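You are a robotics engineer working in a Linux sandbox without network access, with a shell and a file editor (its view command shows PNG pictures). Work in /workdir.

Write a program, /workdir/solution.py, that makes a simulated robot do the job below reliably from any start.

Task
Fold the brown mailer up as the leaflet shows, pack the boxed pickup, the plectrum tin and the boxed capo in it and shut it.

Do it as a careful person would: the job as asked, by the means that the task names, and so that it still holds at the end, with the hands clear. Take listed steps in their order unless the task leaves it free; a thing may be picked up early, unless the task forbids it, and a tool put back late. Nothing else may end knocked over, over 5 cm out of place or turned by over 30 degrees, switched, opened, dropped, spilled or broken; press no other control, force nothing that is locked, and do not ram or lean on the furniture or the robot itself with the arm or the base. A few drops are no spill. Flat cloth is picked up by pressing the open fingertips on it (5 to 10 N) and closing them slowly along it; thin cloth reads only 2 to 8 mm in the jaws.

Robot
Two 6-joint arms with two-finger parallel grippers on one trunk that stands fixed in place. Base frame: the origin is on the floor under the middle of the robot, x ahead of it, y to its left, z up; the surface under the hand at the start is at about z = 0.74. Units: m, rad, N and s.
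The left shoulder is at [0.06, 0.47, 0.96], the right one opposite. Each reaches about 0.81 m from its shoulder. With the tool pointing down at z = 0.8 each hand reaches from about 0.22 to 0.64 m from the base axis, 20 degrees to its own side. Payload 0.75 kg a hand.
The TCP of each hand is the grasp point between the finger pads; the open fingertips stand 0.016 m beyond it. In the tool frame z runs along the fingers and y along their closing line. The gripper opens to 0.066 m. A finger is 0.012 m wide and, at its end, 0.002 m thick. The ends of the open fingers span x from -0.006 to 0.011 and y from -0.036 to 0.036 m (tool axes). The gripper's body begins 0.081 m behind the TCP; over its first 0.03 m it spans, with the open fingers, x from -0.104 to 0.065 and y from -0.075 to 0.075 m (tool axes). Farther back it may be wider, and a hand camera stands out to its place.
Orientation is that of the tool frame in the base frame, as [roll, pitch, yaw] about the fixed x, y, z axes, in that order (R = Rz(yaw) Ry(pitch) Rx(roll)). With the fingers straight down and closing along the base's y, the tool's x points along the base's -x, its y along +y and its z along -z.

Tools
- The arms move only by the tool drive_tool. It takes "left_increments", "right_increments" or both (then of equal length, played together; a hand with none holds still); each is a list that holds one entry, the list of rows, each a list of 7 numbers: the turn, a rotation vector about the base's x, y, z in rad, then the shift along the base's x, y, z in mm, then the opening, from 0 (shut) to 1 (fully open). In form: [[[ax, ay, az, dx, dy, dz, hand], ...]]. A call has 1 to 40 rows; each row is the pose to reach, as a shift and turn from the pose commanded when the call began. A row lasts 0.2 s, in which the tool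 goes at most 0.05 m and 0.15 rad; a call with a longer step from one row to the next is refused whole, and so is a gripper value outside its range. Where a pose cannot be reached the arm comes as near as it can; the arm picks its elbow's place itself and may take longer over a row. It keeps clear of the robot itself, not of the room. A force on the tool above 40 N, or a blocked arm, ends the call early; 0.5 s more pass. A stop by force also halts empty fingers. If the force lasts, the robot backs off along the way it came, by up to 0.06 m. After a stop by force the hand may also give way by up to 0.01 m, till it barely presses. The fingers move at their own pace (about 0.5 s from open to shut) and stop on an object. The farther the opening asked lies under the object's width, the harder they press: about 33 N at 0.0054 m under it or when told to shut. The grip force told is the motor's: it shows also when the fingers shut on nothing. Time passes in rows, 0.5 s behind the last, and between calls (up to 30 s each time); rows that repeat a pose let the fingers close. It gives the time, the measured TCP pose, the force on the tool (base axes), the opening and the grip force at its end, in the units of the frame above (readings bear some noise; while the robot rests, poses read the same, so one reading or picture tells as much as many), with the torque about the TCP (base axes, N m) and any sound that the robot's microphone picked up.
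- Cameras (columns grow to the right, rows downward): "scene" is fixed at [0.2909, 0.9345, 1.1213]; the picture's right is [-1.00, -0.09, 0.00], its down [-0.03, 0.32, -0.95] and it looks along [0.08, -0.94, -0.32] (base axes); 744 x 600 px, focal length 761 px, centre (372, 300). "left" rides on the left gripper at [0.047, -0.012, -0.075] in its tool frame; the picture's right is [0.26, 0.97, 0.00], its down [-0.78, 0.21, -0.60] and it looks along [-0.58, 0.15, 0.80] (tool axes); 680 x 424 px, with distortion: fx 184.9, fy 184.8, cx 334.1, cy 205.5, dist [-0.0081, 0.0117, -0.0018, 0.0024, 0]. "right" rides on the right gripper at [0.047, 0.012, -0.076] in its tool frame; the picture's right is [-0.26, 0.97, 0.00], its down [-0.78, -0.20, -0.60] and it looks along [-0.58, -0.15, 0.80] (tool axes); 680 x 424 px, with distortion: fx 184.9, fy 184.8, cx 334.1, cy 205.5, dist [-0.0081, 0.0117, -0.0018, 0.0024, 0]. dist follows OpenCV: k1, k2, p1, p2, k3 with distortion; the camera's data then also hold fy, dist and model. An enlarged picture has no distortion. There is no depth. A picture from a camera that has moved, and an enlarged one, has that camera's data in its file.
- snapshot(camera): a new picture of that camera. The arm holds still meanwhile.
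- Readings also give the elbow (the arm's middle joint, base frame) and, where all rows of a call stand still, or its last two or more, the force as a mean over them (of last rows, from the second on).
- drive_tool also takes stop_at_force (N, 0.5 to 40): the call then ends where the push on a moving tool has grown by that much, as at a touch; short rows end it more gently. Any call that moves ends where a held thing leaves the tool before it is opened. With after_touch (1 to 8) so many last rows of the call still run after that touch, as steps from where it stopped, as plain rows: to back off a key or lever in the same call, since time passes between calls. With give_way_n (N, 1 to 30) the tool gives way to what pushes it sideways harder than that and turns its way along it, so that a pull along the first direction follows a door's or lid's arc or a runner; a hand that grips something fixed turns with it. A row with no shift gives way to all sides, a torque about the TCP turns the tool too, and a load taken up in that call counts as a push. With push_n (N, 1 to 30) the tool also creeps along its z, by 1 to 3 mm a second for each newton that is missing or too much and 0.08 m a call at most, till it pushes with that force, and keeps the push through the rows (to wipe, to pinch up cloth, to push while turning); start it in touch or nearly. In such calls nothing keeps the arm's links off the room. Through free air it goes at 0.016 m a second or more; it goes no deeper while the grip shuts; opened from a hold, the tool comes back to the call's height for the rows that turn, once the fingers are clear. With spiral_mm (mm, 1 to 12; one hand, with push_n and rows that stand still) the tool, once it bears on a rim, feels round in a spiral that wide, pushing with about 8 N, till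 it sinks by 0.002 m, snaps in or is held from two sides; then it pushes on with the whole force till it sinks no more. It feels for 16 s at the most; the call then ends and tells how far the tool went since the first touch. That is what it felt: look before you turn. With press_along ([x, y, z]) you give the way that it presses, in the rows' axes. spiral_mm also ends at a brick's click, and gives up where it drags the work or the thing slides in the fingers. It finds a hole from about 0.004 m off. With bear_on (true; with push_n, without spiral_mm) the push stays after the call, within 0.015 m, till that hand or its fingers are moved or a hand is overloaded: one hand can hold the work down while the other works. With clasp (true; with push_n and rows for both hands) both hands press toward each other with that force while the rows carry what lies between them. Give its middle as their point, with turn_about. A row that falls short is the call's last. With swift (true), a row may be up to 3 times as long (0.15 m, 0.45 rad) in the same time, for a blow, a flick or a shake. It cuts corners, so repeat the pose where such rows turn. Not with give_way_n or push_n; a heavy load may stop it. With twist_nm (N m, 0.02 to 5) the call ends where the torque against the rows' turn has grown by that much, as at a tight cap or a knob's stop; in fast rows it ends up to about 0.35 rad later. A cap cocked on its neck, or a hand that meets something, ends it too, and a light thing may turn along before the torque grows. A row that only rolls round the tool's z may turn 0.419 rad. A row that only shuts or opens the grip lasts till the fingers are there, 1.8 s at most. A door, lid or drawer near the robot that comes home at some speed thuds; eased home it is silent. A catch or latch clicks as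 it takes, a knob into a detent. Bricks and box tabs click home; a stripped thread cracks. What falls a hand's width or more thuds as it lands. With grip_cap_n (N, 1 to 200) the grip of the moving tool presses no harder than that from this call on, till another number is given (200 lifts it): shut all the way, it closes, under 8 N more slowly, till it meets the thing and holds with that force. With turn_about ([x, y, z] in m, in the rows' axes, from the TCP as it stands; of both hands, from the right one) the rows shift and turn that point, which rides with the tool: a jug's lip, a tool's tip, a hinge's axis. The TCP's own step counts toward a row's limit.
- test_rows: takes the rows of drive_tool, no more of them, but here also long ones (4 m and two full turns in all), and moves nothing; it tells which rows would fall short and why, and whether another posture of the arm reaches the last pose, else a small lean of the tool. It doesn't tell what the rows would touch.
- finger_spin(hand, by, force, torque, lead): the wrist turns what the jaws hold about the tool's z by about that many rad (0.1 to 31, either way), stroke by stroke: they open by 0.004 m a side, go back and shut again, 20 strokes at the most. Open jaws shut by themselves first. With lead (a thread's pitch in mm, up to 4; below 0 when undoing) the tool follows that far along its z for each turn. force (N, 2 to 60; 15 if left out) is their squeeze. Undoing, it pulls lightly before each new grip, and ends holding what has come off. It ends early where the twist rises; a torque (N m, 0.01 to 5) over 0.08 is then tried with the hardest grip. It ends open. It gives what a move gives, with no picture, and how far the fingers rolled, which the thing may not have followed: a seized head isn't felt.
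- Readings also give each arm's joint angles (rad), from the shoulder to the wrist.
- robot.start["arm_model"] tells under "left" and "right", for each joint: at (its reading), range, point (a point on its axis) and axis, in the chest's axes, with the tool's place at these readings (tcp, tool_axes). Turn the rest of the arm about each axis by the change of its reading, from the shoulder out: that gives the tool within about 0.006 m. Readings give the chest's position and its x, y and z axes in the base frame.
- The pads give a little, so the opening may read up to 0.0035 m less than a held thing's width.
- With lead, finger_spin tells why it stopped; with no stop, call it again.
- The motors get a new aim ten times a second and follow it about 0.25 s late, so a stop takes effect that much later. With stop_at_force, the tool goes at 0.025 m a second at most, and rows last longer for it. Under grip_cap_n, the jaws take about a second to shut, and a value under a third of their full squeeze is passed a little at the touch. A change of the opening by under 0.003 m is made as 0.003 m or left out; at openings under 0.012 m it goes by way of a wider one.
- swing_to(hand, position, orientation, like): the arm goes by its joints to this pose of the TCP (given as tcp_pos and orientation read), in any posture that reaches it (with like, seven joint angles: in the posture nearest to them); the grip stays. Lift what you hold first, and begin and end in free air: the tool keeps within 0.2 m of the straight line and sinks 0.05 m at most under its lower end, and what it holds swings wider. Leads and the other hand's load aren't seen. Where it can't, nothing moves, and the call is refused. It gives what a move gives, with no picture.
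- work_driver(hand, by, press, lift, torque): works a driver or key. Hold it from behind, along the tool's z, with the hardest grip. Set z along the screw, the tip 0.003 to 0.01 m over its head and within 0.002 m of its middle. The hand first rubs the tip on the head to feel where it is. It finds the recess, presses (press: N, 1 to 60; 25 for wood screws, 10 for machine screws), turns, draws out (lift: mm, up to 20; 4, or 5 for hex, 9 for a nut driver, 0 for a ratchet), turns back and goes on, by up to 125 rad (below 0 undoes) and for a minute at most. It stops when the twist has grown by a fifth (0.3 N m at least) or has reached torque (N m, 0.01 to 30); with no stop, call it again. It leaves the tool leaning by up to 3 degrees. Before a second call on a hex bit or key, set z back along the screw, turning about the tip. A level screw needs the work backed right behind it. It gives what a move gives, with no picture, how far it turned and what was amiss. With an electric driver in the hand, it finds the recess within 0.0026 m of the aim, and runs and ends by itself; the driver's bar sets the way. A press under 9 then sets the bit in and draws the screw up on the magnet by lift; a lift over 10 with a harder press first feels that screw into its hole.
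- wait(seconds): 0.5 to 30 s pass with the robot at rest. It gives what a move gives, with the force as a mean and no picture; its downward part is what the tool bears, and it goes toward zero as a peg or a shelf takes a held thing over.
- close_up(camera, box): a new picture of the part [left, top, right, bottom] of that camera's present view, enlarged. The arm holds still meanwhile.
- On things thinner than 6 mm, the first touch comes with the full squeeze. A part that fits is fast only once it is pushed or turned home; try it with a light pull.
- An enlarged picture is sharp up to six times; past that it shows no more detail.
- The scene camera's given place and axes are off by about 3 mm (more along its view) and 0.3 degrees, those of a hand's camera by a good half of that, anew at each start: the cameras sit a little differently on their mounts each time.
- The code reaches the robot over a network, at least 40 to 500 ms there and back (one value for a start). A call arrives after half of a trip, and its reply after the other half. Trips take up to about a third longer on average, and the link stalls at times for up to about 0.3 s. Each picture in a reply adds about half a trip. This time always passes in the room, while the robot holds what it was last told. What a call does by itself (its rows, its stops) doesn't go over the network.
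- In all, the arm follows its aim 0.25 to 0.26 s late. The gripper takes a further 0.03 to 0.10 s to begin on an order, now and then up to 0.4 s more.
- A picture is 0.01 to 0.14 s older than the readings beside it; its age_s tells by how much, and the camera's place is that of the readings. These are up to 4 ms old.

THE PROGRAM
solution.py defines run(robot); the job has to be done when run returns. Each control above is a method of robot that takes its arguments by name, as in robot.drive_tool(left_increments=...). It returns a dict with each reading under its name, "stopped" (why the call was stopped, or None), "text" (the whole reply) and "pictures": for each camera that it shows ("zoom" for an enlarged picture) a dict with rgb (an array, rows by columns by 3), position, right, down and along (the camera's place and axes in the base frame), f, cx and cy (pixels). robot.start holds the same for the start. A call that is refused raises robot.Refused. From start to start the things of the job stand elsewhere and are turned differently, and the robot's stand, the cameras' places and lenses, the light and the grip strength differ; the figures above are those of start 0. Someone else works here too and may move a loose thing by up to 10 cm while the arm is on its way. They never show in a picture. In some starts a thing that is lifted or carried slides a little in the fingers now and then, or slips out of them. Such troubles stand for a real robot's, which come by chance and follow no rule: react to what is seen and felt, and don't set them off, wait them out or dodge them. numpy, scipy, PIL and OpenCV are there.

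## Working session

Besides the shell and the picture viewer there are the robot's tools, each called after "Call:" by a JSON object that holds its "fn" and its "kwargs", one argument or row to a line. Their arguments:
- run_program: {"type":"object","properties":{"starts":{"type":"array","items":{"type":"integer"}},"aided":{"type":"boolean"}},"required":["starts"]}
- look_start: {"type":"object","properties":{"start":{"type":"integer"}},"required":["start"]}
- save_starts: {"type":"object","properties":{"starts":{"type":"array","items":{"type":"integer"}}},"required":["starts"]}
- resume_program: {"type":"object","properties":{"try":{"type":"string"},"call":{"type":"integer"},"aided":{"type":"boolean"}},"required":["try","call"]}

Start 0 reads:
time_s: 0.0
left_tcp_pos: [0.2797, 0.0707, 1.0479]
left_orientation: [3.126, -0.007, 3.138]
left_contact_force: [-0.3, 0.1, -0.2]
left_torque: [-0.04, 0.01, 0.0]
left_finger_gap: 0.066
left_finger_force: 0.0
left_joint angles: [1.068, 0.356, 0.0, 1.124, 0.0, 1.679, 1.065]
left_elbow: [0.1369, 0.329, 1.22]
right_tcp_pos: [0.3588, -0.2129, 1.0645]
right_orientation: [-3.135, -0.01, -3.14]
right_contact_force: [0.0, -0.1, -0.1]
right_torque: [-0.01, 0.0, 0.01]
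right_finger_gap: 0.066
right_finger_force: 0.0
right_joint angles: [0.71, 0.127, 0.0, 1.396, 0.002, 1.632, 0.707]
right_elbow: [0.1341, -0.4072, 1.25]
chest position: [-0.0001, 0.0, 0.96]
chest axes: [[1.0, 0.0, 0.0], [0.0, 1.0, 0.0], [0.0, 0.0, 1.0]]
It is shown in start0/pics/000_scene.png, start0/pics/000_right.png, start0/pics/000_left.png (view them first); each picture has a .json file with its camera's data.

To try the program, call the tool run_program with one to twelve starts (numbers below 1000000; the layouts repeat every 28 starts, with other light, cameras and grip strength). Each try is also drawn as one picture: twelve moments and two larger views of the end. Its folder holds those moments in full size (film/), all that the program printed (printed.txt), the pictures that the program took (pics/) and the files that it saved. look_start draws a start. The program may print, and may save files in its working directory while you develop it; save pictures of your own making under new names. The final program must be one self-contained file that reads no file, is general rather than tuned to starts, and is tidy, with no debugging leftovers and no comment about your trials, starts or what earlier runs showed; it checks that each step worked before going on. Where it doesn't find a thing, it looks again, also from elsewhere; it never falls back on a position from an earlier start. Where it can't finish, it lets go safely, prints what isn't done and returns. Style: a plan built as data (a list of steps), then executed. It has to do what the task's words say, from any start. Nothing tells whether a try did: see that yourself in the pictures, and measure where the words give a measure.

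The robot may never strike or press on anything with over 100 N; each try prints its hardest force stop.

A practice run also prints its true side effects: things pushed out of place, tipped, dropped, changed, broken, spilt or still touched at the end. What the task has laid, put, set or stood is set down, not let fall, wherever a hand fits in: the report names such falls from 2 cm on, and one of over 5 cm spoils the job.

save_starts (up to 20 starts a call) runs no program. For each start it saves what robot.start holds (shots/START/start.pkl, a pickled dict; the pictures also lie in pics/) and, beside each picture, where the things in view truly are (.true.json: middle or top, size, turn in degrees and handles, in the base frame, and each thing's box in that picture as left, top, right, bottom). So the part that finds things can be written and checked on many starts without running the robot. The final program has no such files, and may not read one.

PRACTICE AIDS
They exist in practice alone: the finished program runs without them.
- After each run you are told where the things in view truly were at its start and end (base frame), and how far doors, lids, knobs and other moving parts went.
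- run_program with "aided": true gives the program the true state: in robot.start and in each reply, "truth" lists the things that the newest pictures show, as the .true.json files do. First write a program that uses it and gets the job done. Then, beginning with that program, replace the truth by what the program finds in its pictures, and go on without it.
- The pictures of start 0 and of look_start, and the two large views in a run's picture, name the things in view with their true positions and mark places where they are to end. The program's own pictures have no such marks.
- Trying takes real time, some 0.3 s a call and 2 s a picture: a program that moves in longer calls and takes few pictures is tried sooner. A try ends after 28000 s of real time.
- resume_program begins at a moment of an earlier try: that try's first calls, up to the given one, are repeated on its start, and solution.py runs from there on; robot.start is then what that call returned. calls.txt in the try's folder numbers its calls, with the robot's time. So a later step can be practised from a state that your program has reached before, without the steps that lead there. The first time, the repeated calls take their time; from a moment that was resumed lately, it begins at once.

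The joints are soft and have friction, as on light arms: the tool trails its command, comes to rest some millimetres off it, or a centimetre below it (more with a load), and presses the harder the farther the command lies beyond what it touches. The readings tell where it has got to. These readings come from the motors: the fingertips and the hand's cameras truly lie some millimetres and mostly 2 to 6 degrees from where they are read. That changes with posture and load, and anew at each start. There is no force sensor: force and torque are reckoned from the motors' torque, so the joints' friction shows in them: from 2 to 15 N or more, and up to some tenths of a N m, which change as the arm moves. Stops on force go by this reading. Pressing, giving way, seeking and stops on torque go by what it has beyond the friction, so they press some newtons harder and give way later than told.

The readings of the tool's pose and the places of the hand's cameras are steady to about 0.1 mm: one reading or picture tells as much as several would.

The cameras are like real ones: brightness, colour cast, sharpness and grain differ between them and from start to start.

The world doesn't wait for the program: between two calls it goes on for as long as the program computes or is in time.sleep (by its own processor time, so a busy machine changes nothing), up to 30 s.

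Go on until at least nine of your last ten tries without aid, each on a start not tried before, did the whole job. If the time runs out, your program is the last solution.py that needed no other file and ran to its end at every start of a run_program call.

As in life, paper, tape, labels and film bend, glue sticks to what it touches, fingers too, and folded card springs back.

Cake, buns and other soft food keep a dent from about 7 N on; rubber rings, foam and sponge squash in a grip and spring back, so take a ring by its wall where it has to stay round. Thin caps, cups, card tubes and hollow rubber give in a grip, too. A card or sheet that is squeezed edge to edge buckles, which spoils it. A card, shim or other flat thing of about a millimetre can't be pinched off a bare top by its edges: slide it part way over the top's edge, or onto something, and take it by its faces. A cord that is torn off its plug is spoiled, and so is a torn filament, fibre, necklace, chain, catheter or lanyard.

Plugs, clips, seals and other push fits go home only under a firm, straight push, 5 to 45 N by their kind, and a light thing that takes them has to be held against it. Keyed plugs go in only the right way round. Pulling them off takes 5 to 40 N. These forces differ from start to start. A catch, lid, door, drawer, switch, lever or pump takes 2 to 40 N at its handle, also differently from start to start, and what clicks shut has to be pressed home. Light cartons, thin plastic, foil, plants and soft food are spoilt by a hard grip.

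```bash
cd /workdir; ls -laR . | head -50; cat start0/pics/*.json; nproc; free -g; python3 -c "import cv2, scipy, numpy; print(cv2.__version__, scipy.__version__, numpy.__version__)"
```

```text
.:
total 16
drwxr-xr-x  4 agent agent 4096 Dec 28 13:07 .
drwxr-xr-x 22 root  root  4096 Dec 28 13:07 ..
drwxr-xr-x  2 agent agent 4096 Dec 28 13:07 pics
drwxr-xr-x  3 agent agent 4096 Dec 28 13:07 start0

./pics:
total 8
drwxr-xr-x 2 agent agent 4096 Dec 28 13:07 .
drwxr-xr-x 4 agent agent 4096 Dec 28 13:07 ..

./start0:
total 12
drwxr-xr-x 3 agent agent 4096 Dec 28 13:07 .
drwxr-xr-x 4 agent agent 4096 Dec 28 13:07 ..
drwxr-xr-x 2 agent agent 4096 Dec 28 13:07 pics

./start0/pics:
total 1388
drwxr-xr-x 2 agent agent   4096 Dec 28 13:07 .
drwxr-xr-x 3 agent agent   4096 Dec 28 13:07 ..
-rw-r--r-- 1 agent agent    277 Jan  1  1970 000_left.json
-rw-r--r-- 1 agent agent 431028 Jan  1  1970 000_left.png
-rw-r--r-- 1 agent agent    280 Jan  1  1970 000_right.json
-rw-r--r-- 1 agent agent 381600 Jan  1  1970 000_right.png
-rw-r--r-- 1 agent agent    199 Jan  1  1970 000_scene.json
-rw-r--r-- 1 agent agent 579207 Jan  1  1970 000_scene.png
{"position": [0.2336, 0.0573, 1.1231], "right": [-0.2538, 0.9672, 0.0164], "down": [0.7806, 0.1948, 0.5938], "along": [0.5711, 0.1635, -0.8044], "f": 184.9, "cx": 334.1, "cy": 205.5, "fy": 184.8, "dist": [-0.0081, 0.0117, -0.0018, 0.0024, 0], "model": "radial", "age_s": 0.023}{"position": [0.3123, -0.1996, 1.1409], "right": [0.2524, 0.9676, -0.0097], "down": [0.7825, -0.1982, 0.5903], "along": [0.5692, -0.1565, -0.8071], "f": 184.9, "cx": 334.1, "cy": 205.5, "fy": 184.8, "dist": [-0.0081, 0.0117, -0.0018, 0.0024, 0], "model": "radial", "age_s": 0.037}{"position": [0.2909, 0.9345, 1.1213], "right": [-0.9961, -0.0884, 0.0], "down": [-0.0284, 0.3197,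 -0.9471], "along": [0.0837, -0.9434, -0.3209], "f": 761.0, "cx": 372.0, "cy": 300.0, "age_s": 0.054}2
               total        used        free      shared  buff/cache   available
Mem:               3           0           3           0           0           3
Swap:              0           0           0
4.12.0 1.16.1 2.3.5
```

View /workdir/start0/pics/000_scene.png

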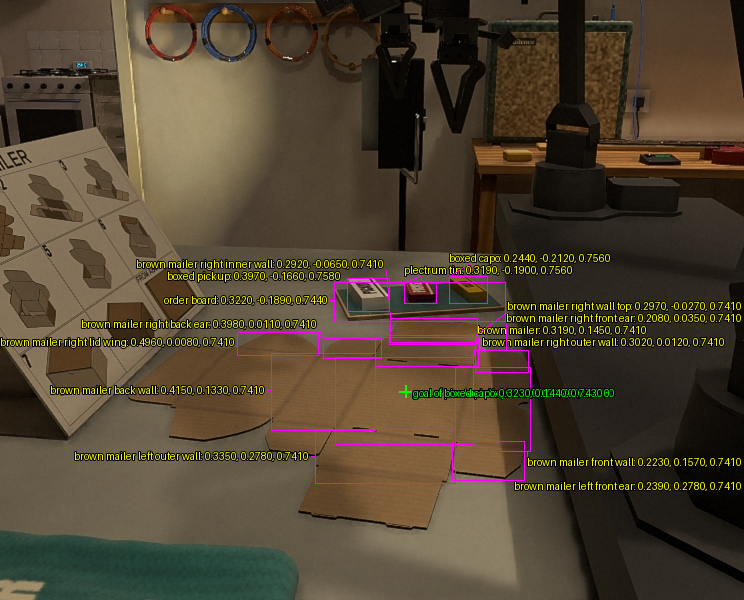

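View /workdir/start0/pics/000_right.png

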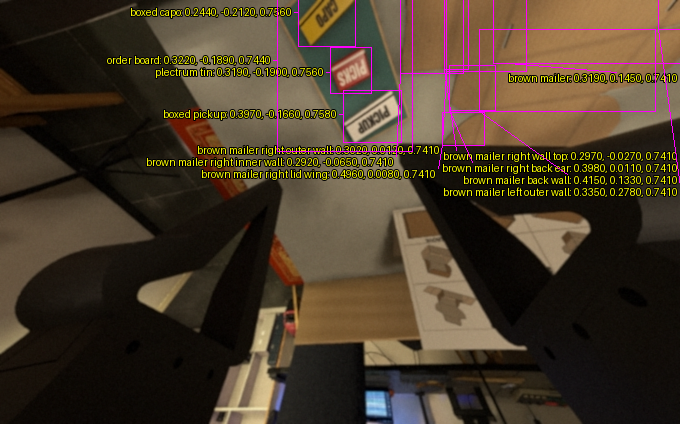

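View /workdir/start0/pics/000_left.png

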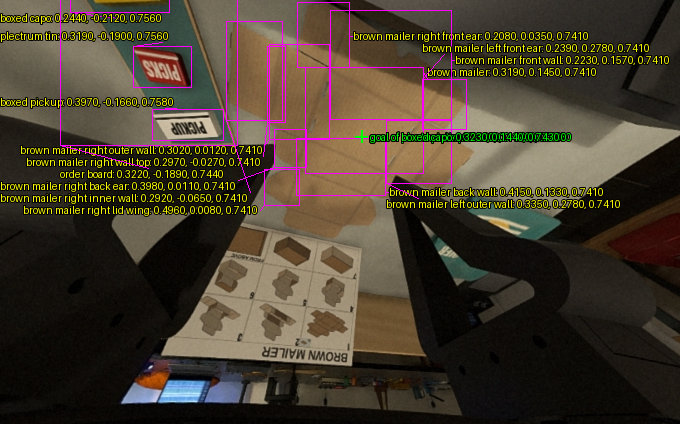

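Call:
{"fn": "save_starts", "kwargs": {
  "starts": [0,1,2,3,4,5,6,7,8,9,10,11,12,13,14,15,16,17,18,19]
}}

```text
shots/0: start.pkl, pics/000_scene.true.json, pics/000_right.true.json, pics/000_left.true.json
shots/1: start.pkl, pics/000_scene.true.json, pics/000_right.true.json, pics/000_left.true.json
shots/2: start.pkl, pics/000_scene.true.json, pics/000_right.true.json, pics/000_left.true.json
shots/3: start.pkl, pics/000_scene.true.json, pics/000_right.true.json, pics/000_left.true.json
shots/4: start.pkl, pics/000_scene.true.json, pics/000_right.true.json, pics/000_left.true.json
shots/5: start.pkl, pics/000_scene.true.json, pics/000_right.true.json, pics/000_left.true.json
shots/6: start.pkl, pics/000_scene.true.json, pics/000_right.true.json, pics/000_left.true.json
shots/7: start.pkl, pics/000_scene.true.json, pics/000_right.true.json, pics/000_left.true.json
shots/8: start.pkl, pics/000_scene.true.json, pics/000_right.true.json, pics/000_left.true.json
shots/9: start.pkl, pics/000_scene.true.json, pics/000_right.true.json, pics/000_left.true.json
shots/10: start.pkl, pics/000_scene.true.json, pics/000_right.true.json, pics/000_left.true.json
shots/11: start.pkl, pics/000_scene.true.json, pics/000_right.true.json, pics/000_left.true.json
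shots/12: start.pkl, pics/000_scene.true.json, pics/000_right.true.json, pics/000_left.true.json
shots/13: start.pkl, pics/000_scene.true.json, pics/000_right.true.json, pics/000_left.true.json
shots/14: start.pkl, pics/000_scene.true.json, pics/000_right.true.json, pics/000_left.true.json
shots/15: start.pkl, pics/000_scene.true.json, pics/000_right.true.json, pics/000_left.true.json
shots/16: start.pkl, pics/000_scene.true.json, pics/000_right.true.json, pics/000_left.true.json
shots/17: start.pkl, pics/000_scene.true.json, pics/000_right.true.json, pics/000_left.true.json
shots/18: start.pkl, pics/000_scene.true.json, pics/000_right.true.json, pics/000_left.true.json
shots/19: start.pkl, pics/000_scene.true.json, pics/000_right.true.json, pics/000_left.true.json
```

Call:
{"fn": "save_starts", "kwargs": {
  "starts": [20,21,22,23,24,25,26,27]
}}

```text
shots/20: start.pkl, pics/000_scene.true.json, pics/000_right.true.json, pics/000_left.true.json
shots/21: start.pkl, pics/000_scene.true.json, pics/000_right.true.json, pics/000_left.true.json
shots/22: start.pkl, pics/000_scene.true.json, pics/000_right.true.json, pics/000_left.true.json
shots/23: start.pkl, pics/000_scene.true.json, pics/000_right.true.json, pics/000_left.true.json
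shots/24: start.pkl, pics/000_scene.true.json, pics/000_right.true.json, pics/000_left.true.json
shots/25: start.pkl, pics/000_scene.true.json, pics/000_right.true.json, pics/000_left.true.json
shots/26: start.pkl, pics/000_scene.true.json, pics/000_right.true.json, pics/000_left.true.json
shots/27: start.pkl, pics/000_scene.true.json, pics/000_right.true.json, pics/000_left.true.json
```

```bash
cd /workdir; ls -la shots/0 shots/0/pics; python3 -m json.tool shots/0/pics/000_scene.true.json | python3 -c "
import sys,json
d=json.load(sys.stdin)
print(type(d))
for t in (d if isinstance(d,list) else d.items()): print(t)
"; python3 -c "
import pickle
s=pickle.load(open('shots/0/start.pkl','rb'))
for k,v in s.items():
    if k=='pictures':
        for c,p in v.items(): print(c,{a:(b.shape if hasattr(b,'shape') and b.size>10 else b) for a,b in p.items()})
    else: print(k,repr(v))
"
```

```text
shots/0:
total 3016
drwxr-xr-x  3 agent agent    4096 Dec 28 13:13 .
drwxr-xr-x 30 agent agent    4096 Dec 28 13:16 ..
drwxr-xr-x  2 agent agent    4096 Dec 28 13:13 pics
-rw-r--r--  1 agent agent 3074009 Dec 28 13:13 start.pkl

shots/0/pics:
total 1392
drwxr-xr-x 2 agent agent   4096 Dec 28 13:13 .
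drwxr-xr-x 3 agent agent   4096 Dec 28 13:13 ..
-rw-r--r-- 1 agent agent    277 Jan  1  1970 000_left.json
-rw-r--r-- 1 agent agent 429740 Jan  1  1970 000_left.png
-rw-r--r-- 1 agent agent   3348 Jan  1  1970 000_left.true.json
-rw-r--r-- 1 agent agent    280 Jan  1  1970 000_right.json
-rw-r--r-- 1 agent agent 377221 Jan  1  1970 000_right.png
-rw-r--r-- 1 agent agent   3264 Jan  1  1970 000_right.true.json
-rw-r--r-- 1 agent agent    199 Jan  1  1970 000_scene.json
-rw-r--r-- 1 agent agent 578661 Jan  1  1970 000_scene.png
-rw-r--r-- 1 agent agent   3362 Jan  1  1970 000_scene.true.json
<class 'dict'>
('time_s', 0.0)
('things', [{'name': 'brown mailer', 'centre': [0.319, 0.145, 0.741], 'size': [0.196, 0.123, 0.003], 'yaw': -97.0, 'tilt': 0, 'foot_top_z': [0.74, 0.743], 'box': [335, 357, 473, 444]}, {'name': 'boxed pickup', 'centre': [0.397, -0.166, 0.758], 'size': [0.095, 0.042, 0.021], 'yaw': -70.0, 'tilt': 0, 'foot_top_z': [0.748, 0.769], 'box': [347, 278, 389, 311]}, {'name': 'brown mailer inside', 'top': [0.323, 0.144, 0.743], 'size': [0.152, 0.096], 'yaw': -97.0}, {'name': 'plectrum tin', 'centre': [0.319, -0.19, 0.756], 'size': [0.058, 0.042, 0.016], 'yaw': -79.0, 'tilt': 0, 'foot_top_z': [0.748, 0.764], 'box': [404, 282, 436, 303]}, {'name': 'boxed capo', 'centre': [0.244, -0.212, 0.756], 'size': [0.08, 0.03, 0.017], 'yaw': -68.0, 'tilt': 0, 'foot_top_z': [0.748, 0.765], 'box': [449, 276, 487, 303]}, {'name': 'brown mailer right outer wall', 'centre': [0.302, 0.012, 0.741], 'moves': 'turns', 'axis': [-0.99, 0.12, 0.0], 'pivot': [0.306, 0.047, 0.741], 'now': 0.0, 'shut_open': [90.0, 0.0], 'box': [375, 337, 478, 366]}, {'name': 'brown mailer right front ear', 'centre': [0.208, 0.035, 0.741], 'handles': [[0.21, 0.013, 0.741]], 'moves': 'turns', 'axis': [-0.99, 0.12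, 0.0], 'pivot': [0.21, 0.063, 0.741], 'now': -0.0, 'shut_open': [90.0, 0.0], 'box': [475, 350, 528, 372]}, {'name': 'brown mailer right wall top', 'centre': [0.297, -0.027, 0.741], 'moves': 'turns', 'axis': [-0.99, 0.12, 0.0], 'pivot': [0.298, -0.023, 0.741], 'now': 0.0, 'shut_open': [90.0, 0.0], 'box': [389, 335, 475, 344]}, {'name': 'brown mailer front wall', 'centre': [0.223, 0.157, 0.741], 'moves': 'turns', 'axis': [0.12, 0.99, 0.0], 'pivot': [0.258, 0.153, 0.741], 'now': 0.0, 'shut_open': [90.0, 0.0], 'box': [455, 367, 530, 451]}, {'name': 'order board', 'centre': [0.322, -0.189, 0.744], 'size': [0.13, 0.24, 0.008], 'yaw': -73.0, 'tilt': 0, 'foot_top_z': [0.74, 0.748], 'box': [334, 282, 505, 321]}, {'name': 'brown mailer right back ear', 'centre': [0.398, 0.011, 0.741], 'handles': [[0.392, -0.01, 0.741]], 'moves': 'turns', 'axis': [-0.99, 0.12, 0.0], 'pivot': [0.404, 0.039, 0.741], 'now': 0.0, 'shut_open': [90.0, 0.0], 'box': [323, 338, 381, 358]}, {'name': 'brown mailer right inner wall', 'centre': [0.292, -0.065, 0.741], 'handles': [[0.289, -0.092, 0.741]], 'moves': 'turns', 'axis': [-0.99, 0.12, 0.0], 'pivot': [0.297, -0.03, 0.741], 'now': 0.0, 'shut_open': [90.0, 0.0], 'box': [390, 318, 477, 342]}, {'name': 'brown mailer back wall', 'centre': [0.415, 0.133, 0.741], 'moves': 'turns', 'axis': [-0.12, -0.99, 0.0], 'pivot': [0.38, 0.137, 0.741], 'now': -0.0, 'shut_open': [90.0, 0.0], 'box': [271, 353, 375, 430]}, {'name': 'brown mailer left front ear', 'centre': [0.239, 0.278, 0.741], 'handles': [[0.246, 0.3, 0.741]], 'moves': 'turns', 'axis': [0.99, -0.12, 0.0], 'pivot': [0.234, 0.251, 0.741], 'now': -0.0, 'shut_open': [90.0, 0.0], 'box': [452, 441, 524, 480]}, {'name': 'brown mailer left outer wall', 'centre': [0.335, 0.278, 0.741], 'moves': 'turns', 'axis': [0.99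, -0.12, 0.0], 'pivot': [0.331, 0.242, 0.741], 'now': 0.0, 'shut_open': [90.0, 0.0], 'box': [315, 429, 455, 483]}, {'name': 'brown mailer right lid wing', 'centre': [0.496, 0.008, 0.741], 'handles': [[0.504, -0.021, 0.741]], 'moves': 'turns', 'axis': [-0.99, 0.12, 0.0], 'pivot': [0.497, 0.035, 0.741], 'now': 0.0, 'shut_open': [90.0, 0.0], 'box': [237, 332, 318, 355]}])
stopped None
text 'time_s: 0.0\nleft_tcp_pos: [0.2797, 0.0707, 1.0479]\nleft_orientation: [3.126, -0.007, 3.138]\nleft_contact_force: [-0.3, 0.1, -0.2]\nleft_torque: [-0.04, 0.01, 0.0]\nleft_finger_gap: 0.066\nleft_finger_force: 0.0\nleft_joint angles: [1.068, 0.356, 0.0, 1.124, 0.0, 1.679, 1.065]\nleft_elbow: [0.1369, 0.329, 1.22]\nright_tcp_pos: [0.3588, -0.2129, 1.0645]\nright_orientation: [-3.135, -0.01, -3.14]\nright_contact_force: [0.0, -0.1, -0.1]\nright_torque: [-0.01, 0.0, 0.01]\nright_finger_gap: 0.066\nright_finger_force: 0.0\nright_joint angles: [0.71, 0.127, 0.0, 1.396, 0.002, 1.632, 0.707]\nright_elbow: [0.1341, -0.4072, 1.25]\nchest position: [-0.0001, 0.0, 0.96]\nchest axes: [[1.0, 0.0, 0.0], [0.0, 1.0, 0.0], [0.0, 0.0, 1.0]]'
time_s 0.0
left_tcp_pos [0.2797, 0.0707, 1.0479]
left_orientation [3.126, -0.007, 3.138]
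left_contact_force [-0.3, 0.1, -0.2]
left_torque [-0.04, 0.01, 0.0]
left_finger_gap 0.066
left_finger_force 0.0
left_joint angles [1.068, 0.356, 0.0, 1.124, 0.0, 1.679, 1.065]
left_elbow [0.1369, 0.329, 1.22]
right_tcp_pos [0.3588, -0.2129, 1.0645]
right_orientation [-3.135, -0.01, -3.14]
right_contact_force [0.0, -0.1, -0.1]
right_torque [-0.01, 0.0, 0.01]
right_finger_gap 0.066
right_finger_force 0.0
right_joint angles [0.71, 0.127, 0.0, 1.396, 0.002, 1.632, 0.707]
right_elbow [0.1341, -0.4072, 1.25]
chest position [-0.0001, 0.0, 0.96]
chest axes [[1.0, 0.0, 0.0], [0.0, 1.0, 0.0], [0.0, 0.0, 1.0]]
scene {'position': array([0.2909, 0.9345, 1.1213]), 'right': array([-0.9961, -0.0884,  0.    ]), 'down': array([-0.0284,  0.3197, -0.9471]), 'along': array([ 0.0837, -0.9434, -0.3209]), 'f': 761.0, 'cx': 372.0, 'cy': 300.0, 'age_s': 0.054, 'rgb': (600, 744, 3)}
right {'position': array([ 0.3123, -0.1996,  1.1409]), 'right': array([ 0.2524,  0.9676, -0.0097]), 'down': array([ 0.7825, -0.1982,  0.5903]), 'along': array([ 0.5692, -0.1565, -0.8071]), 'f': 184.9, 'cx': 334.1, 'cy': 205.5, 'fy': 184.8, 'dist': array([-0.0081,  0.0117, -0.0018,  0.0024,  0.    ]), 'model': 'radial', 'age_s': 0.037, 'rgb': (424, 680, 3)}
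left {'position': array([0.2336, 0.0573, 1.1231]), 'right': array([-0.2538,  0.9672,  0.0164]), 'down': array([0.7806, 0.1948, 0.5938]), 'along': array([ 0.5711,  0.1635, -0.8044]), 'f': 184.9, 'cx': 334.1, 'cy': 205.5, 'fy': 184.8, 'dist': array([-0.0081,  0.0117, -0.0018,  0.0024,  0.    ]), 'model': 'radial', 'age_s': 0.023, 'rgb': (424, 680, 3)}
arm_model {'left': {'at': [1.06797, 0.35675, 0.00017, 1.12329, 0.00017, 1.67866, 1.06413], 'range': [[-3.05433, 3.05433], [-1.81514, 1.22173], [0.0, 0.0], [0.03491, 3.10669], [-3.05433, 3.05433], [-1.8326, 2.19911], [-3.05433, 3.05433]], 'point': [[0.06, 0.47, -0.048], [0.06, 0.47, 0.0], [0.06, 0.47, 0.0], [0.1374, 0.3293, 0.2603], [0.2334, 0.1548, 0.2784], [0.2814, 0.0675, 0.2875], [0.2805, 0.0691, 0.1828]], 'axis': [[0.0, 0.0, -1.0], [0.8762, 0.4819, 0.0], [0.0, 0.0, 0.0], [0.8762, 0.4819, 0.0], [-0.4799, 0.8726, -0.0906], [0.8762, 0.4819, -0.0002], [0.0084, -0.0149, 0.9999]], 'slides': [False, False, False, False, False, False, False], 'tcp': [0.2798, 0.0705, 0.0878], 'tool_axes': [[-1.0, 0.0031, 0.0077], [0.0032, 0.9999, 0.0149], [-0.0076, 0.0149, -0.9999]]}, 'right': {'at': [0.71017, 0.12706, 0.0, 1.39591, 0.0014, 1.63206, 0.70668], 'range': [[-3.05433, 3.05433], [-1.81514, 1.22173], [0.0, 0.0], [0.03491, 3.10669], [-3.05433, 3.05433], [-1.8326, 2.19911], [-3.05433, 3.05433]], 'point': [[0.06, -0.47, -0.0481], [0.06, -0.47, 0.0], [0.06, -0.47, 0.0], [0.1336, -0.4067, 0.29], [0.2851, -0.2765, 0.2996], [0.3608, -0.2114, 0.3044], [0.3597, -0.2122, 0.1996]], 'axis': [[0.0, 0.0, 1.0], [-0.6519, 0.7583, 0.0], [0.0, 0.0, 0.0], [-0.6519, 0.7583, 0.0], [0.7574, 0.6512, 0.0478], [-0.652, 0.7583, 0.0013], [-0.011, -0.0077, -0.9999]], 'slides': [False, False, False, False, False, False, False], 'tcp': [0.3587, -0.2129, 0.1046], 'tool_axes':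 [[-0.9999, -0.0026, 0.0102], [-0.0027, 1.0, -0.0077], [-0.0102, -0.0077, -0.9999]]}}
```

View /workdir/shots/0/pics/000_scene.png

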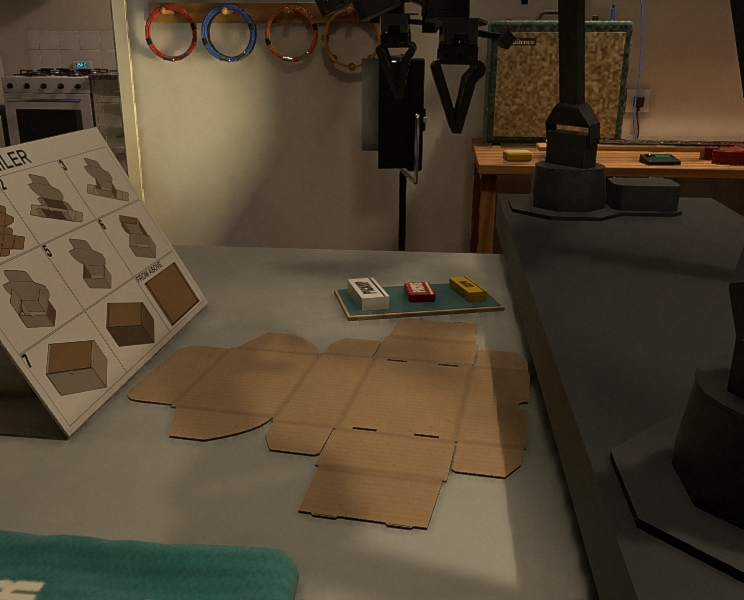

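```bash
cd /workdir; mkdir -p dev; cat > dev/sheet.py <<'E'
import cv2, numpy as np, json, pickle
for k in range(0,28,12):
    ims=[]
    for s in range(k,min(k+12,28)):
        im=cv2.imread(f'shots/{s}/pics/000_scene.png')
        im=cv2.resize(im,(496,400),interpolation=cv2.INTER_AREA)
        cv2.putText(im,str(s),(5,25),0,0.9,(0,255,255),2)
        ims.append(im)
    while len(ims)%4: ims.append(ims[0]*0)
    cv2.imwrite(f'dev/sheet{k}.png',np.vstack([np.hstack(ims[i:i+4]) for i in range(0,len(ims),4)]))
for s in range(28):
    T={}
    for c in ['scene','left','right']:
        for t in json.load(open(f'shots/{s}/pics/000_{c}.true.json'))['things']: T[t['name']]=t
    st=pickle.load(open(f'shots/{s}/start.pkl','rb'))
    print(s, 'cam',st['pictures']['scene']['position'],st['pictures']['scene']['f'], 'chest',st['chest position'], st['left_tcp_pos'],st['right_tcp_pos'])
    for n in T:
        if 'size' in T[n]: print('    ',n,T[n].get('centre',T[n].get('top')),T[n]['size'],T[n]['yaw'])
E
python3 dev/sheet.py
```

```text
0 cam [0.2909 0.9345 1.1213] 761.0 chest [-0.0001, 0.0, 0.96] [0.2797, 0.0707, 1.0479] [0.3588, -0.2129, 1.0645]
     brown mailer [0.319, 0.145, 0.741] [0.196, 0.123, 0.003] -97.0
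     boxed pickup [0.397, -0.166, 0.758] [0.095, 0.042, 0.021] -70.0
     brown mailer inside [0.323, 0.144, 0.743] [0.152, 0.096] -97.0
     plectrum tin [0.319, -0.19, 0.756] [0.058, 0.042, 0.016] -79.0
     boxed capo [0.244, -0.212, 0.756] [0.08, 0.03, 0.017] -68.0
     order board [0.322, -0.189, 0.744] [0.13, 0.24, 0.008] -73.0
1 cam [0.3594 0.7912 1.2644] 691.2 chest [-0.0, -0.0001, 0.9599] [0.2871, 0.0221, 1.0467] [0.3576, -0.3693, 1.0507]
     brown mailer [0.308, 0.075, 0.741] [0.196, 0.123, 0.003] -69.0
     boxed pickup [0.411, -0.232, 0.758] [0.095, 0.042, 0.021] -45.0
     brown mailer inside [0.312, 0.076, 0.743] [0.152, 0.096] -69.0
     plectrum tin [0.351, -0.287, 0.756] [0.058, 0.042, 0.016] -54.0
     boxed capo [0.293, -0.34, 0.756] [0.08, 0.03, 0.017] -43.0
     order board [0.354, -0.284, 0.744] [0.13, 0.24, 0.008] -48.0
2 cam [ 0.0945 -0.7393  1.2752] 804.7 chest [0.0, 0.0, 0.96] [0.3347, 0.111, 1.0101] [0.3183, -0.153, 1.0581]
     brown mailer [0.307, 0.152, 0.741] [0.196, 0.123, 0.003] -79.0
     boxed pickup [0.437, -0.263, 0.758] [0.095, 0.042, 0.021] -101.0
     brown mailer inside [0.311, 0.153, 0.743] [0.152, 0.096] -79.0
     plectrum tin [0.358, -0.243, 0.756] [0.058, 0.042, 0.016] -110.0
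     boxed capo [0.282, -0.224, 0.756] [0.08, 0.03, 0.017] -99.0
3 cam [0.0161 0.938  1.1263] 763.0 chest [0.0001, 0.0, 0.9599] [0.4054, 0.2394, 0.9983] [0.3335, -0.1139, 1.0327]
     brown mailer [0.316, 0.243, 0.741] [0.196, 0.123, 0.003] -56.0
     boxed pickup [0.451, -0.219, 0.758] [0.095, 0.042, 0.021] -106.0
     brown mailer inside [0.319, 0.245, 0.743] [0.152, 0.096] -56.0
     plectrum tin [0.373, -0.193, 0.756] [0.058, 0.042, 0.016] -115.0
     boxed capo [0.299, -0.169, 0.756] [0.08, 0.03, 0.017] -104.0
     order board [0.377, -0.195, 0.744] [0.13, 0.24, 0.008] -109.0
4 cam [0.4112 0.8763 1.0843] 674.0 chest [-0.0, -0.0001, 0.96] [0.3365, 0.1057, 1.0214] [0.3302, -0.2558, 1.0676]
     brown mailer [0.324, 0.123, 0.741] [0.196, 0.123, 0.003] -124.0
     boxed pickup [0.44, -0.233, 0.758] [0.095, 0.042, 0.021] -86.0
     brown mailer inside [0.327, 0.121, 0.743] [0.152, 0.096] -124.0
     plectrum tin [0.358, -0.234, 0.756] [0.058, 0.042, 0.016] -95.0
     boxed capo [0.28, -0.235, 0.756] [0.08, 0.03, 0.017] -84.0
     order board [0.362, -0.234, 0.744] [0.13, 0.24, 0.008] -89.0
5 cam [ 0.1608 -0.7466  1.1921] 758.8 chest [-0.0, 0.0, 0.96] [0.3421, 0.086, 1.0437] [0.396, -0.2513, 1.0002]
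     brown mailer [0.316, 0.123, 0.741] [0.196, 0.123, 0.003] -107.0
     boxed pickup [0.503, -0.248, 0.758] [0.095, 0.042, 0.021] -96.0
     brown mailer inside [0.319, 0.122, 0.743] [0.152, 0.096] -107.0
     plectrum tin [0.422, -0.235, 0.756] [0.058, 0.042, 0.016] -105.0
     boxed capo [0.345, -0.222, 0.756] [0.08, 0.03, 0.017] -94.0
     order board [0.426, -0.236, 0.744] [0.13, 0.24, 0.008] -99.0
6 cam [ 0.1224 -0.6186  1.274 ] 824.2 chest [0.0001, 0.0001, 0.9601] [0.3134, 0.1635, 1.0419] [0.272, -0.094, 1.0626]
     brown mailer [0.335, 0.203, 0.741] [0.196, 0.123, 0.003] -53.0
     boxed pickup [0.345, -0.115, 0.758] [0.095, 0.042, 0.021] 79.0
     brown mailer inside [0.338, 0.205, 0.743] [0.152, 0.096] -53.0
     plectrum tin [0.425, -0.134, 0.756] [0.058, 0.042, 0.016] 70.0
     boxed capo [0.501, -0.153, 0.756] [0.08, 0.03, 0.017] 81.0
     order board [0.421, -0.134, 0.744] [0.13, 0.24, 0.008] 76.0
7 cam [0.0435 0.846  1.2198] 682.7 chest [0.0001, 0.0001, 0.9599] [0.3537, 0.2217, 0.9811] [0.2718, -0.0966, 1.0677]
     brown mailer [0.335, 0.184, 0.741] [0.196, 0.123, 0.003] -79.0
     boxed pickup [0.365, -0.171, 0.758] [0.095, 0.042, 0.021] 113.0
     brown mailer inside [0.339, 0.185, 0.743] [0.152, 0.096] -79.0
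     plectrum tin [0.442, -0.142, 0.756] [0.058, 0.042, 0.016] 104.0
     boxed capo [0.516, -0.115, 0.756] [0.08, 0.03, 0.017] 115.0
8 cam [0.3876 1.0164 1.2118] 693.9 chest [-0.0, 0.0002, 0.9598] [0.4372, 0.335, 0.9961] [0.2863, -0.0374, 1.0685]
     brown mailer [0.341, 0.294, 0.741] [0.196, 0.123, 0.003] -80.0
     boxed pickup [0.458, -0.06, 0.758] [0.095, 0.042, 0.021] -18.0
     brown mailer inside [0.345, 0.295, 0.743] [0.152, 0.096] -80.0
     plectrum tin [0.429, -0.137, 0.756] [0.058, 0.042, 0.016] -27.0
     boxed capo [0.402, -0.21, 0.756] [0.08, 0.03, 0.017] -16.0
9 cam [0.239  0.8569 1.2663] 680.4 chest [0.0, -0.0002, 0.96] [0.276, 0.086, 1.0717] [0.4592, -0.2613, 0.9716]
     brown mailer [0.285, 0.149, 0.741] [0.196, 0.123, 0.003] -71.0
     boxed pickup [0.357, -0.312, 0.758] [0.095, 0.042, 0.021] 158.0
     brown mailer inside [0.289, 0.15, 0.743] [0.152, 0.096] -71.0
     plectrum tin [0.392, -0.238, 0.756] [0.058, 0.042, 0.016] 149.0
     boxed capo [0.424, -0.167, 0.756] [0.08, 0.03, 0.017] 160.0
     order board [0.39, -0.242, 0.744] [0.13, 0.24, 0.008] 155.0
10 cam [0.2464 1.25   1.3666] 824.2 chest [0.0001, 0.0001, 0.96] [0.3436, 0.2375, 1.073] [0.2794, -0.0722, 1.0701]
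     brown mailer [0.348, 0.236, 0.741] [0.196, 0.123, 0.003] -86.0
     boxed pickup [0.349, -0.113, 0.758] [0.095, 0.042, 0.021] 63.0
     brown mailer inside [0.352, 0.236, 0.743] [0.152, 0.096] -86.0
     plectrum tin [0.42, -0.154, 0.756] [0.058, 0.042, 0.016] 54.0
     boxed capo [0.487, -0.193, 0.756] [0.08, 0.03, 0.017] 65.0
     order board [0.416, -0.152, 0.744] [0.13, 0.24, 0.008] 60.0
11 cam [0.3549 0.9633 1.2164] 692.1 chest [-0.0001, -0.0001, 0.9601] [0.3883, 0.1507, 0.9691] [0.3308, -0.1227, 1.0038]
     brown mailer [0.338, 0.235, 0.741] [0.196, 0.123, 0.003] -77.0
     boxed pickup [0.418, -0.142, 0.758] [0.095, 0.042, 0.021] 57.0
     brown mailer inside [0.342, 0.236, 0.743] [0.152, 0.096] -77.0
     plectrum tin [0.484, -0.191, 0.756] [0.058, 0.042, 0.016] 48.0
     boxed capo [0.547, -0.237, 0.756] [0.08, 0.03, 0.017] 59.0
     order board [0.481, -0.188, 0.744] [0.13, 0.24, 0.008] 54.0
12 cam [0.39   0.8833 1.0799] 655.2 chest [0.0, -0.0002, 0.9599] [0.2736, 0.0925, 1.0702] [0.4204, -0.2977, 1.0237]
     brown mailer [0.349, 0.096, 0.741] [0.196, 0.123, 0.003] -77.0
     boxed pickup [0.541, -0.183, 0.758] [0.095, 0.042, 0.021] -67.0
     brown mailer inside [0.353, 0.097, 0.743] [0.152, 0.096] -77.0
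     plectrum tin [0.463, -0.21, 0.756] [0.058, 0.042, 0.016] -76.0
     boxed capo [0.39, -0.237, 0.756] [0.08, 0.03, 0.017] -65.0
     order board [0.467, -0.209, 0.744] [0.13, 0.24, 0.008] -70.0
13 cam [0.1251 0.7987 1.2546] 683.4 chest [-0.0002, -0.0, 0.96] [0.3502, 0.04, 1.0165] [0.4095, -0.3198, 1.0563]
     brown mailer [0.284, 0.104, 0.741] [0.196, 0.123, 0.003] -68.0
     boxed pickup [0.389, -0.223, 0.758] [0.095, 0.042, 0.021] -29.0
     brown mailer inside [0.288, 0.106, 0.743] [0.152, 0.096] -68.0
     plectrum tin [0.346, -0.292, 0.756] [0.058, 0.042, 0.016] -38.0
     boxed capo [0.304, -0.358, 0.756] [0.08, 0.03, 0.017] -27.0
     order board [0.348, -0.289, 0.744] [0.13, 0.24, 0.008] -32.0
14 cam [0.326  1.0364 1.1105] 688.7 chest [-0.0002, -0.0, 0.9601] [0.3832, 0.2958, 0.9902] [0.3438, -0.0756, 0.9844]
     brown mailer [0.338, 0.289, 0.741] [0.196, 0.123, 0.003] -85.0
     boxed pickup [0.239, -0.172, 0.758] [0.095, 0.042, 0.021] 114.0
     brown mailer inside [0.341, 0.29, 0.743] [0.152, 0.096] -85.0
     plectrum tin [0.316, -0.143, 0.756] [0.058, 0.042, 0.016] 105.0
     boxed capo [0.389, -0.116, 0.756] [0.08, 0.03, 0.017] 116.0
     order board [0.312, -0.144, 0.744] [0.13, 0.24, 0.008] 111.0
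15 cam [ 0.0696 -0.7179  1.1494] 752.3 chest [-0.0001, -0.0, 0.96] [0.3189, 0.152, 1.064] [0.3304, -0.1236, 1.0373]
     brown mailer [0.299, 0.243, 0.741] [0.196, 0.123, 0.003] -116.0
     boxed pickup [0.443, -0.25, 0.758] [0.095, 0.042, 0.021] -153.0
     brown mailer inside [0.303, 0.241, 0.743] [0.152, 0.096] -116.0
     plectrum tin [0.409, -0.175, 0.756] [0.058, 0.042, 0.016] -162.0
     boxed capo [0.377, -0.104, 0.756] [0.08, 0.03, 0.017] -151.0
     order board [0.411, -0.179, 0.744] [0.13, 0.24, 0.008] -156.0
16 cam [0.1724 0.856  1.2528] 719.1 chest [0.0, -0.0, 0.9599] [0.3359, 0.1076, 1.0092] [0.3484, -0.2294, 1.0735]
     brown mailer [0.336, 0.137, 0.741] [0.196, 0.123, 0.003] -52.0
     boxed pickup [0.547, -0.245, 0.758] [0.095, 0.042, 0.021] -87.0
     brown mailer inside [0.339, 0.139, 0.743] [0.152, 0.096] -52.0
     plectrum tin [0.465, -0.245, 0.756] [0.058, 0.042, 0.016] -96.0
     boxed capo [0.387, -0.245, 0.756] [0.08, 0.03, 0.017] -85.0
17 cam [0.3173 0.7795 1.1623] 700.9 chest [-0.0001, 0.0001, 0.96] [0.3502, 0.0348, 0.9967] [0.3245, -0.3202, 1.016]
     brown mailer [0.326, 0.037, 0.741] [0.196, 0.123, 0.003] -72.0
     boxed pickup [0.421, -0.27, 0.758] [0.095, 0.042, 0.021] -51.0
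     brown mailer inside [0.33, 0.038, 0.743] [0.152, 0.096] -72.0
     plectrum tin [0.355, -0.317, 0.756] [0.058, 0.042, 0.016] -60.0
     boxed capo [0.291, -0.363, 0.756] [0.08, 0.03, 0.017] -49.0
     order board [0.358, -0.315, 0.744] [0.13, 0.24, 0.008] -54.0
18 cam [0.074  0.9128 1.1485] 798.2 chest [0.0, -0.0001, 0.9601] [0.2744, 0.0907, 1.0714] [0.3224, -0.1426, 1.0063]
     brown mailer [0.312, 0.187, 0.741] [0.196, 0.123, 0.003] -53.0
     boxed pickup [0.333, -0.127, 0.758] [0.095, 0.042, 0.021] 2.0
     brown mailer inside [0.315, 0.19, 0.743] [0.152, 0.096] -53.0
     plectrum tin [0.332, -0.209, 0.756] [0.058, 0.042, 0.016] -7.0
     boxed capo [0.331, -0.287, 0.756] [0.08, 0.03, 0.017] 4.0
     order board [0.332, -0.205, 0.744] [0.13, 0.24, 0.008] -1.0
19 cam [-0.0695  1.5067  1.509 ] 824.2 chest [-0.0001, -0.0, 0.9598] [0.2775, 0.0802, 1.0558] [0.4398, -0.2505, 0.9832]
     brown mailer [0.404, 0.171, 0.741] [0.196, 0.123, 0.003] -62.0
     boxed pickup [0.506, -0.213, 0.758] [0.095, 0.042, 0.021] -98.0
     brown mailer inside [0.408, 0.173, 0.743] [0.152, 0.096] -62.0
     plectrum tin [0.426, -0.198, 0.756] [0.058, 0.042, 0.016] -107.0
     boxed capo [0.349, -0.184, 0.756] [0.08, 0.03, 0.017] -96.0
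     order board [0.43, -0.199, 0.744] [0.13, 0.24, 0.008] -101.0
20 cam [0.3195 1.0228 1.1722] 660.1 chest [-0.0001, 0.0, 0.9598] [0.3705, 0.192, 0.9731] [0.2848, -0.0467, 1.054]
     brown mailer [0.383, 0.263, 0.741] [0.196, 0.123, 0.003] -67.0
     boxed pickup [0.329, -0.097, 0.758] [0.095, 0.042, 0.021] 61.0
     brown mailer inside [0.386, 0.264, 0.743] [0.152, 0.096] -67.0
     plectrum tin [0.398, -0.14, 0.756] [0.058, 0.042, 0.016] 52.0
     boxed capo [0.465, -0.181, 0.756] [0.08, 0.03, 0.017] 63.0
21 cam [0.0796 0.9773 1.1728] 753.4 chest [-0.0002, 0.0001, 0.9599] [0.4165, 0.3014, 0.9834] [0.3373, -0.1015, 0.9821]
     brown mailer [0.37, 0.291, 0.741] [0.196, 0.123, 0.003] -105.0
     boxed pickup [0.361, -0.217, 0.758] [0.095, 0.042, 0.021] -166.0
     brown mailer inside [0.374, 0.29, 0.743] [0.152, 0.096] -105.0
     plectrum tin [0.345, -0.136, 0.756] [0.058, 0.042, 0.016] -175.0
     boxed capo [0.33, -0.06, 0.756] [0.08, 0.03, 0.017] -164.0
     order board [0.346, -0.14, 0.744] [0.13, 0.24, 0.008] -169.0
22 cam [ 0.1219 -1.0242  1.253 ] 824.2 chest [0.0, 0.0, 0.9599] [0.3363, 0.2483, 1.0573] [0.2787, -0.0728, 1.0404]
     brown mailer [0.368, 0.244, 0.741] [0.196, 0.123, 0.003] -82.0
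     boxed pickup [0.474, -0.202, 0.758] [0.095, 0.042, 0.021] -146.0
     brown mailer inside [0.372, 0.245, 0.743] [0.152, 0.096] -82.0
     plectrum tin [0.432, -0.131, 0.756] [0.058, 0.042, 0.016] -155.0
     boxed capo [0.392, -0.064, 0.756] [0.08, 0.03, 0.017] -144.0
     order board [0.434, -0.135, 0.744] [0.13, 0.24, 0.008] -149.0
23 cam [ 0.1737 -0.8008  1.1804] 824.2 chest [-0.0001, 0.0001, 0.9601] [0.281, 0.0656, 1.072] [0.3577, -0.2139, 0.9977]
     brown mailer [0.311, 0.141, 0.741] [0.196, 0.123, 0.003] -67.0
     boxed pickup [0.351, -0.275, 0.758] [0.095, 0.042, 0.021] 130.0
     brown mailer inside [0.314, 0.142, 0.743] [0.152, 0.096] -67.0
     plectrum tin [0.417, -0.226, 0.756] [0.058, 0.042, 0.016] 121.0
     boxed capo [0.48, -0.18, 0.756] [0.08, 0.03, 0.017] 132.0
     order board [0.414, -0.229, 0.744] [0.13, 0.24, 0.008] 127.0
24 cam [0.4333 0.8243 1.2433] 631.0 chest [0.0, -0.0002, 0.9601] [0.3477, 0.0568, 1.017] [0.3384, -0.2451, 1.0675]
     brown mailer [0.288, 0.138, 0.741] [0.196, 0.123, 0.003] -105.0
     boxed pickup [0.277, -0.311, 0.758] [0.095, 0.042, 0.021] 102.0
     brown mailer inside [0.292, 0.137, 0.743] [0.152, 0.096] -105.0
     plectrum tin [0.358, -0.298, 0.756] [0.058, 0.042, 0.016] 93.0
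     boxed capo [0.435, -0.286, 0.756] [0.08, 0.03, 0.017] 104.0
     order board [0.354, -0.299, 0.744] [0.13, 0.24, 0.008] 99.0
25 cam [0.1969 0.8169 1.2365] 655.0 chest [0.0001, -0.0, 0.96] [0.3515, 0.0137, 1.003] [0.4346, -0.3695, 1.011]
     brown mailer [0.294, 0.119, 0.741] [0.196, 0.123, 0.003] -100.0
     boxed pickup [0.264, -0.347, 0.758] [0.095, 0.042, 0.021] 142.0
     brown mailer inside [0.297, 0.118, 0.743] [0.152, 0.096] -100.0
     plectrum tin [0.318, -0.285, 0.756] [0.058, 0.042, 0.016] 133.0
     boxed capo [0.369, -0.226, 0.756] [0.08, 0.03, 0.017] 144.0
     order board [0.315, -0.288, 0.744] [0.13, 0.24, 0.008] 139.0
26 cam [ 8.0000e-04 -7.9940e-01  1.2748e+00] 824.2 chest [0.0, -0.0001, 0.96] [0.2869, -0.0186, 0.9914] [0.3669, -0.4078, 1.0587]
     brown mailer [0.31, 0.074, 0.741] [0.196, 0.123, 0.003] -81.0
     boxed pickup [0.385, -0.392, 0.758] [0.095, 0.042, 0.021] -130.0
     brown mailer inside [0.314, 0.075, 0.743] [0.152, 0.096] -81.0
     plectrum tin [0.325, -0.336, 0.756] [0.058, 0.042, 0.016] -139.0
     boxed capo [0.267, -0.283, 0.756] [0.08, 0.03, 0.017] -128.0
     order board [0.327, -0.339, 0.744] [0.13, 0.24, 0.008] -133.0
27 cam [0.1957 1.3169 1.3768] 824.2 chest [-0.0, 0.0, 0.9599] [0.3541, 0.2219, 1.0207] [0.3371, -0.102, 1.0221]
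     brown mailer [0.38, 0.251, 0.741] [0.196, 0.123, 0.003] -80.0
     boxed pickup [0.434, -0.161, 0.758] [0.095, 0.042, 0.021] -100.0
     brown mailer inside [0.384, 0.252, 0.743] [0.152, 0.096] -80.0
     plectrum tin [0.354, -0.143, 0.756] [0.058, 0.042, 0.016] -109.0
     boxed capo [0.278, -0.126, 0.756] [0.08, 0.03, 0.017] -98.0
     order board [0.358, -0.144, 0.744] [0.13, 0.24, 0.008] -103.0
```

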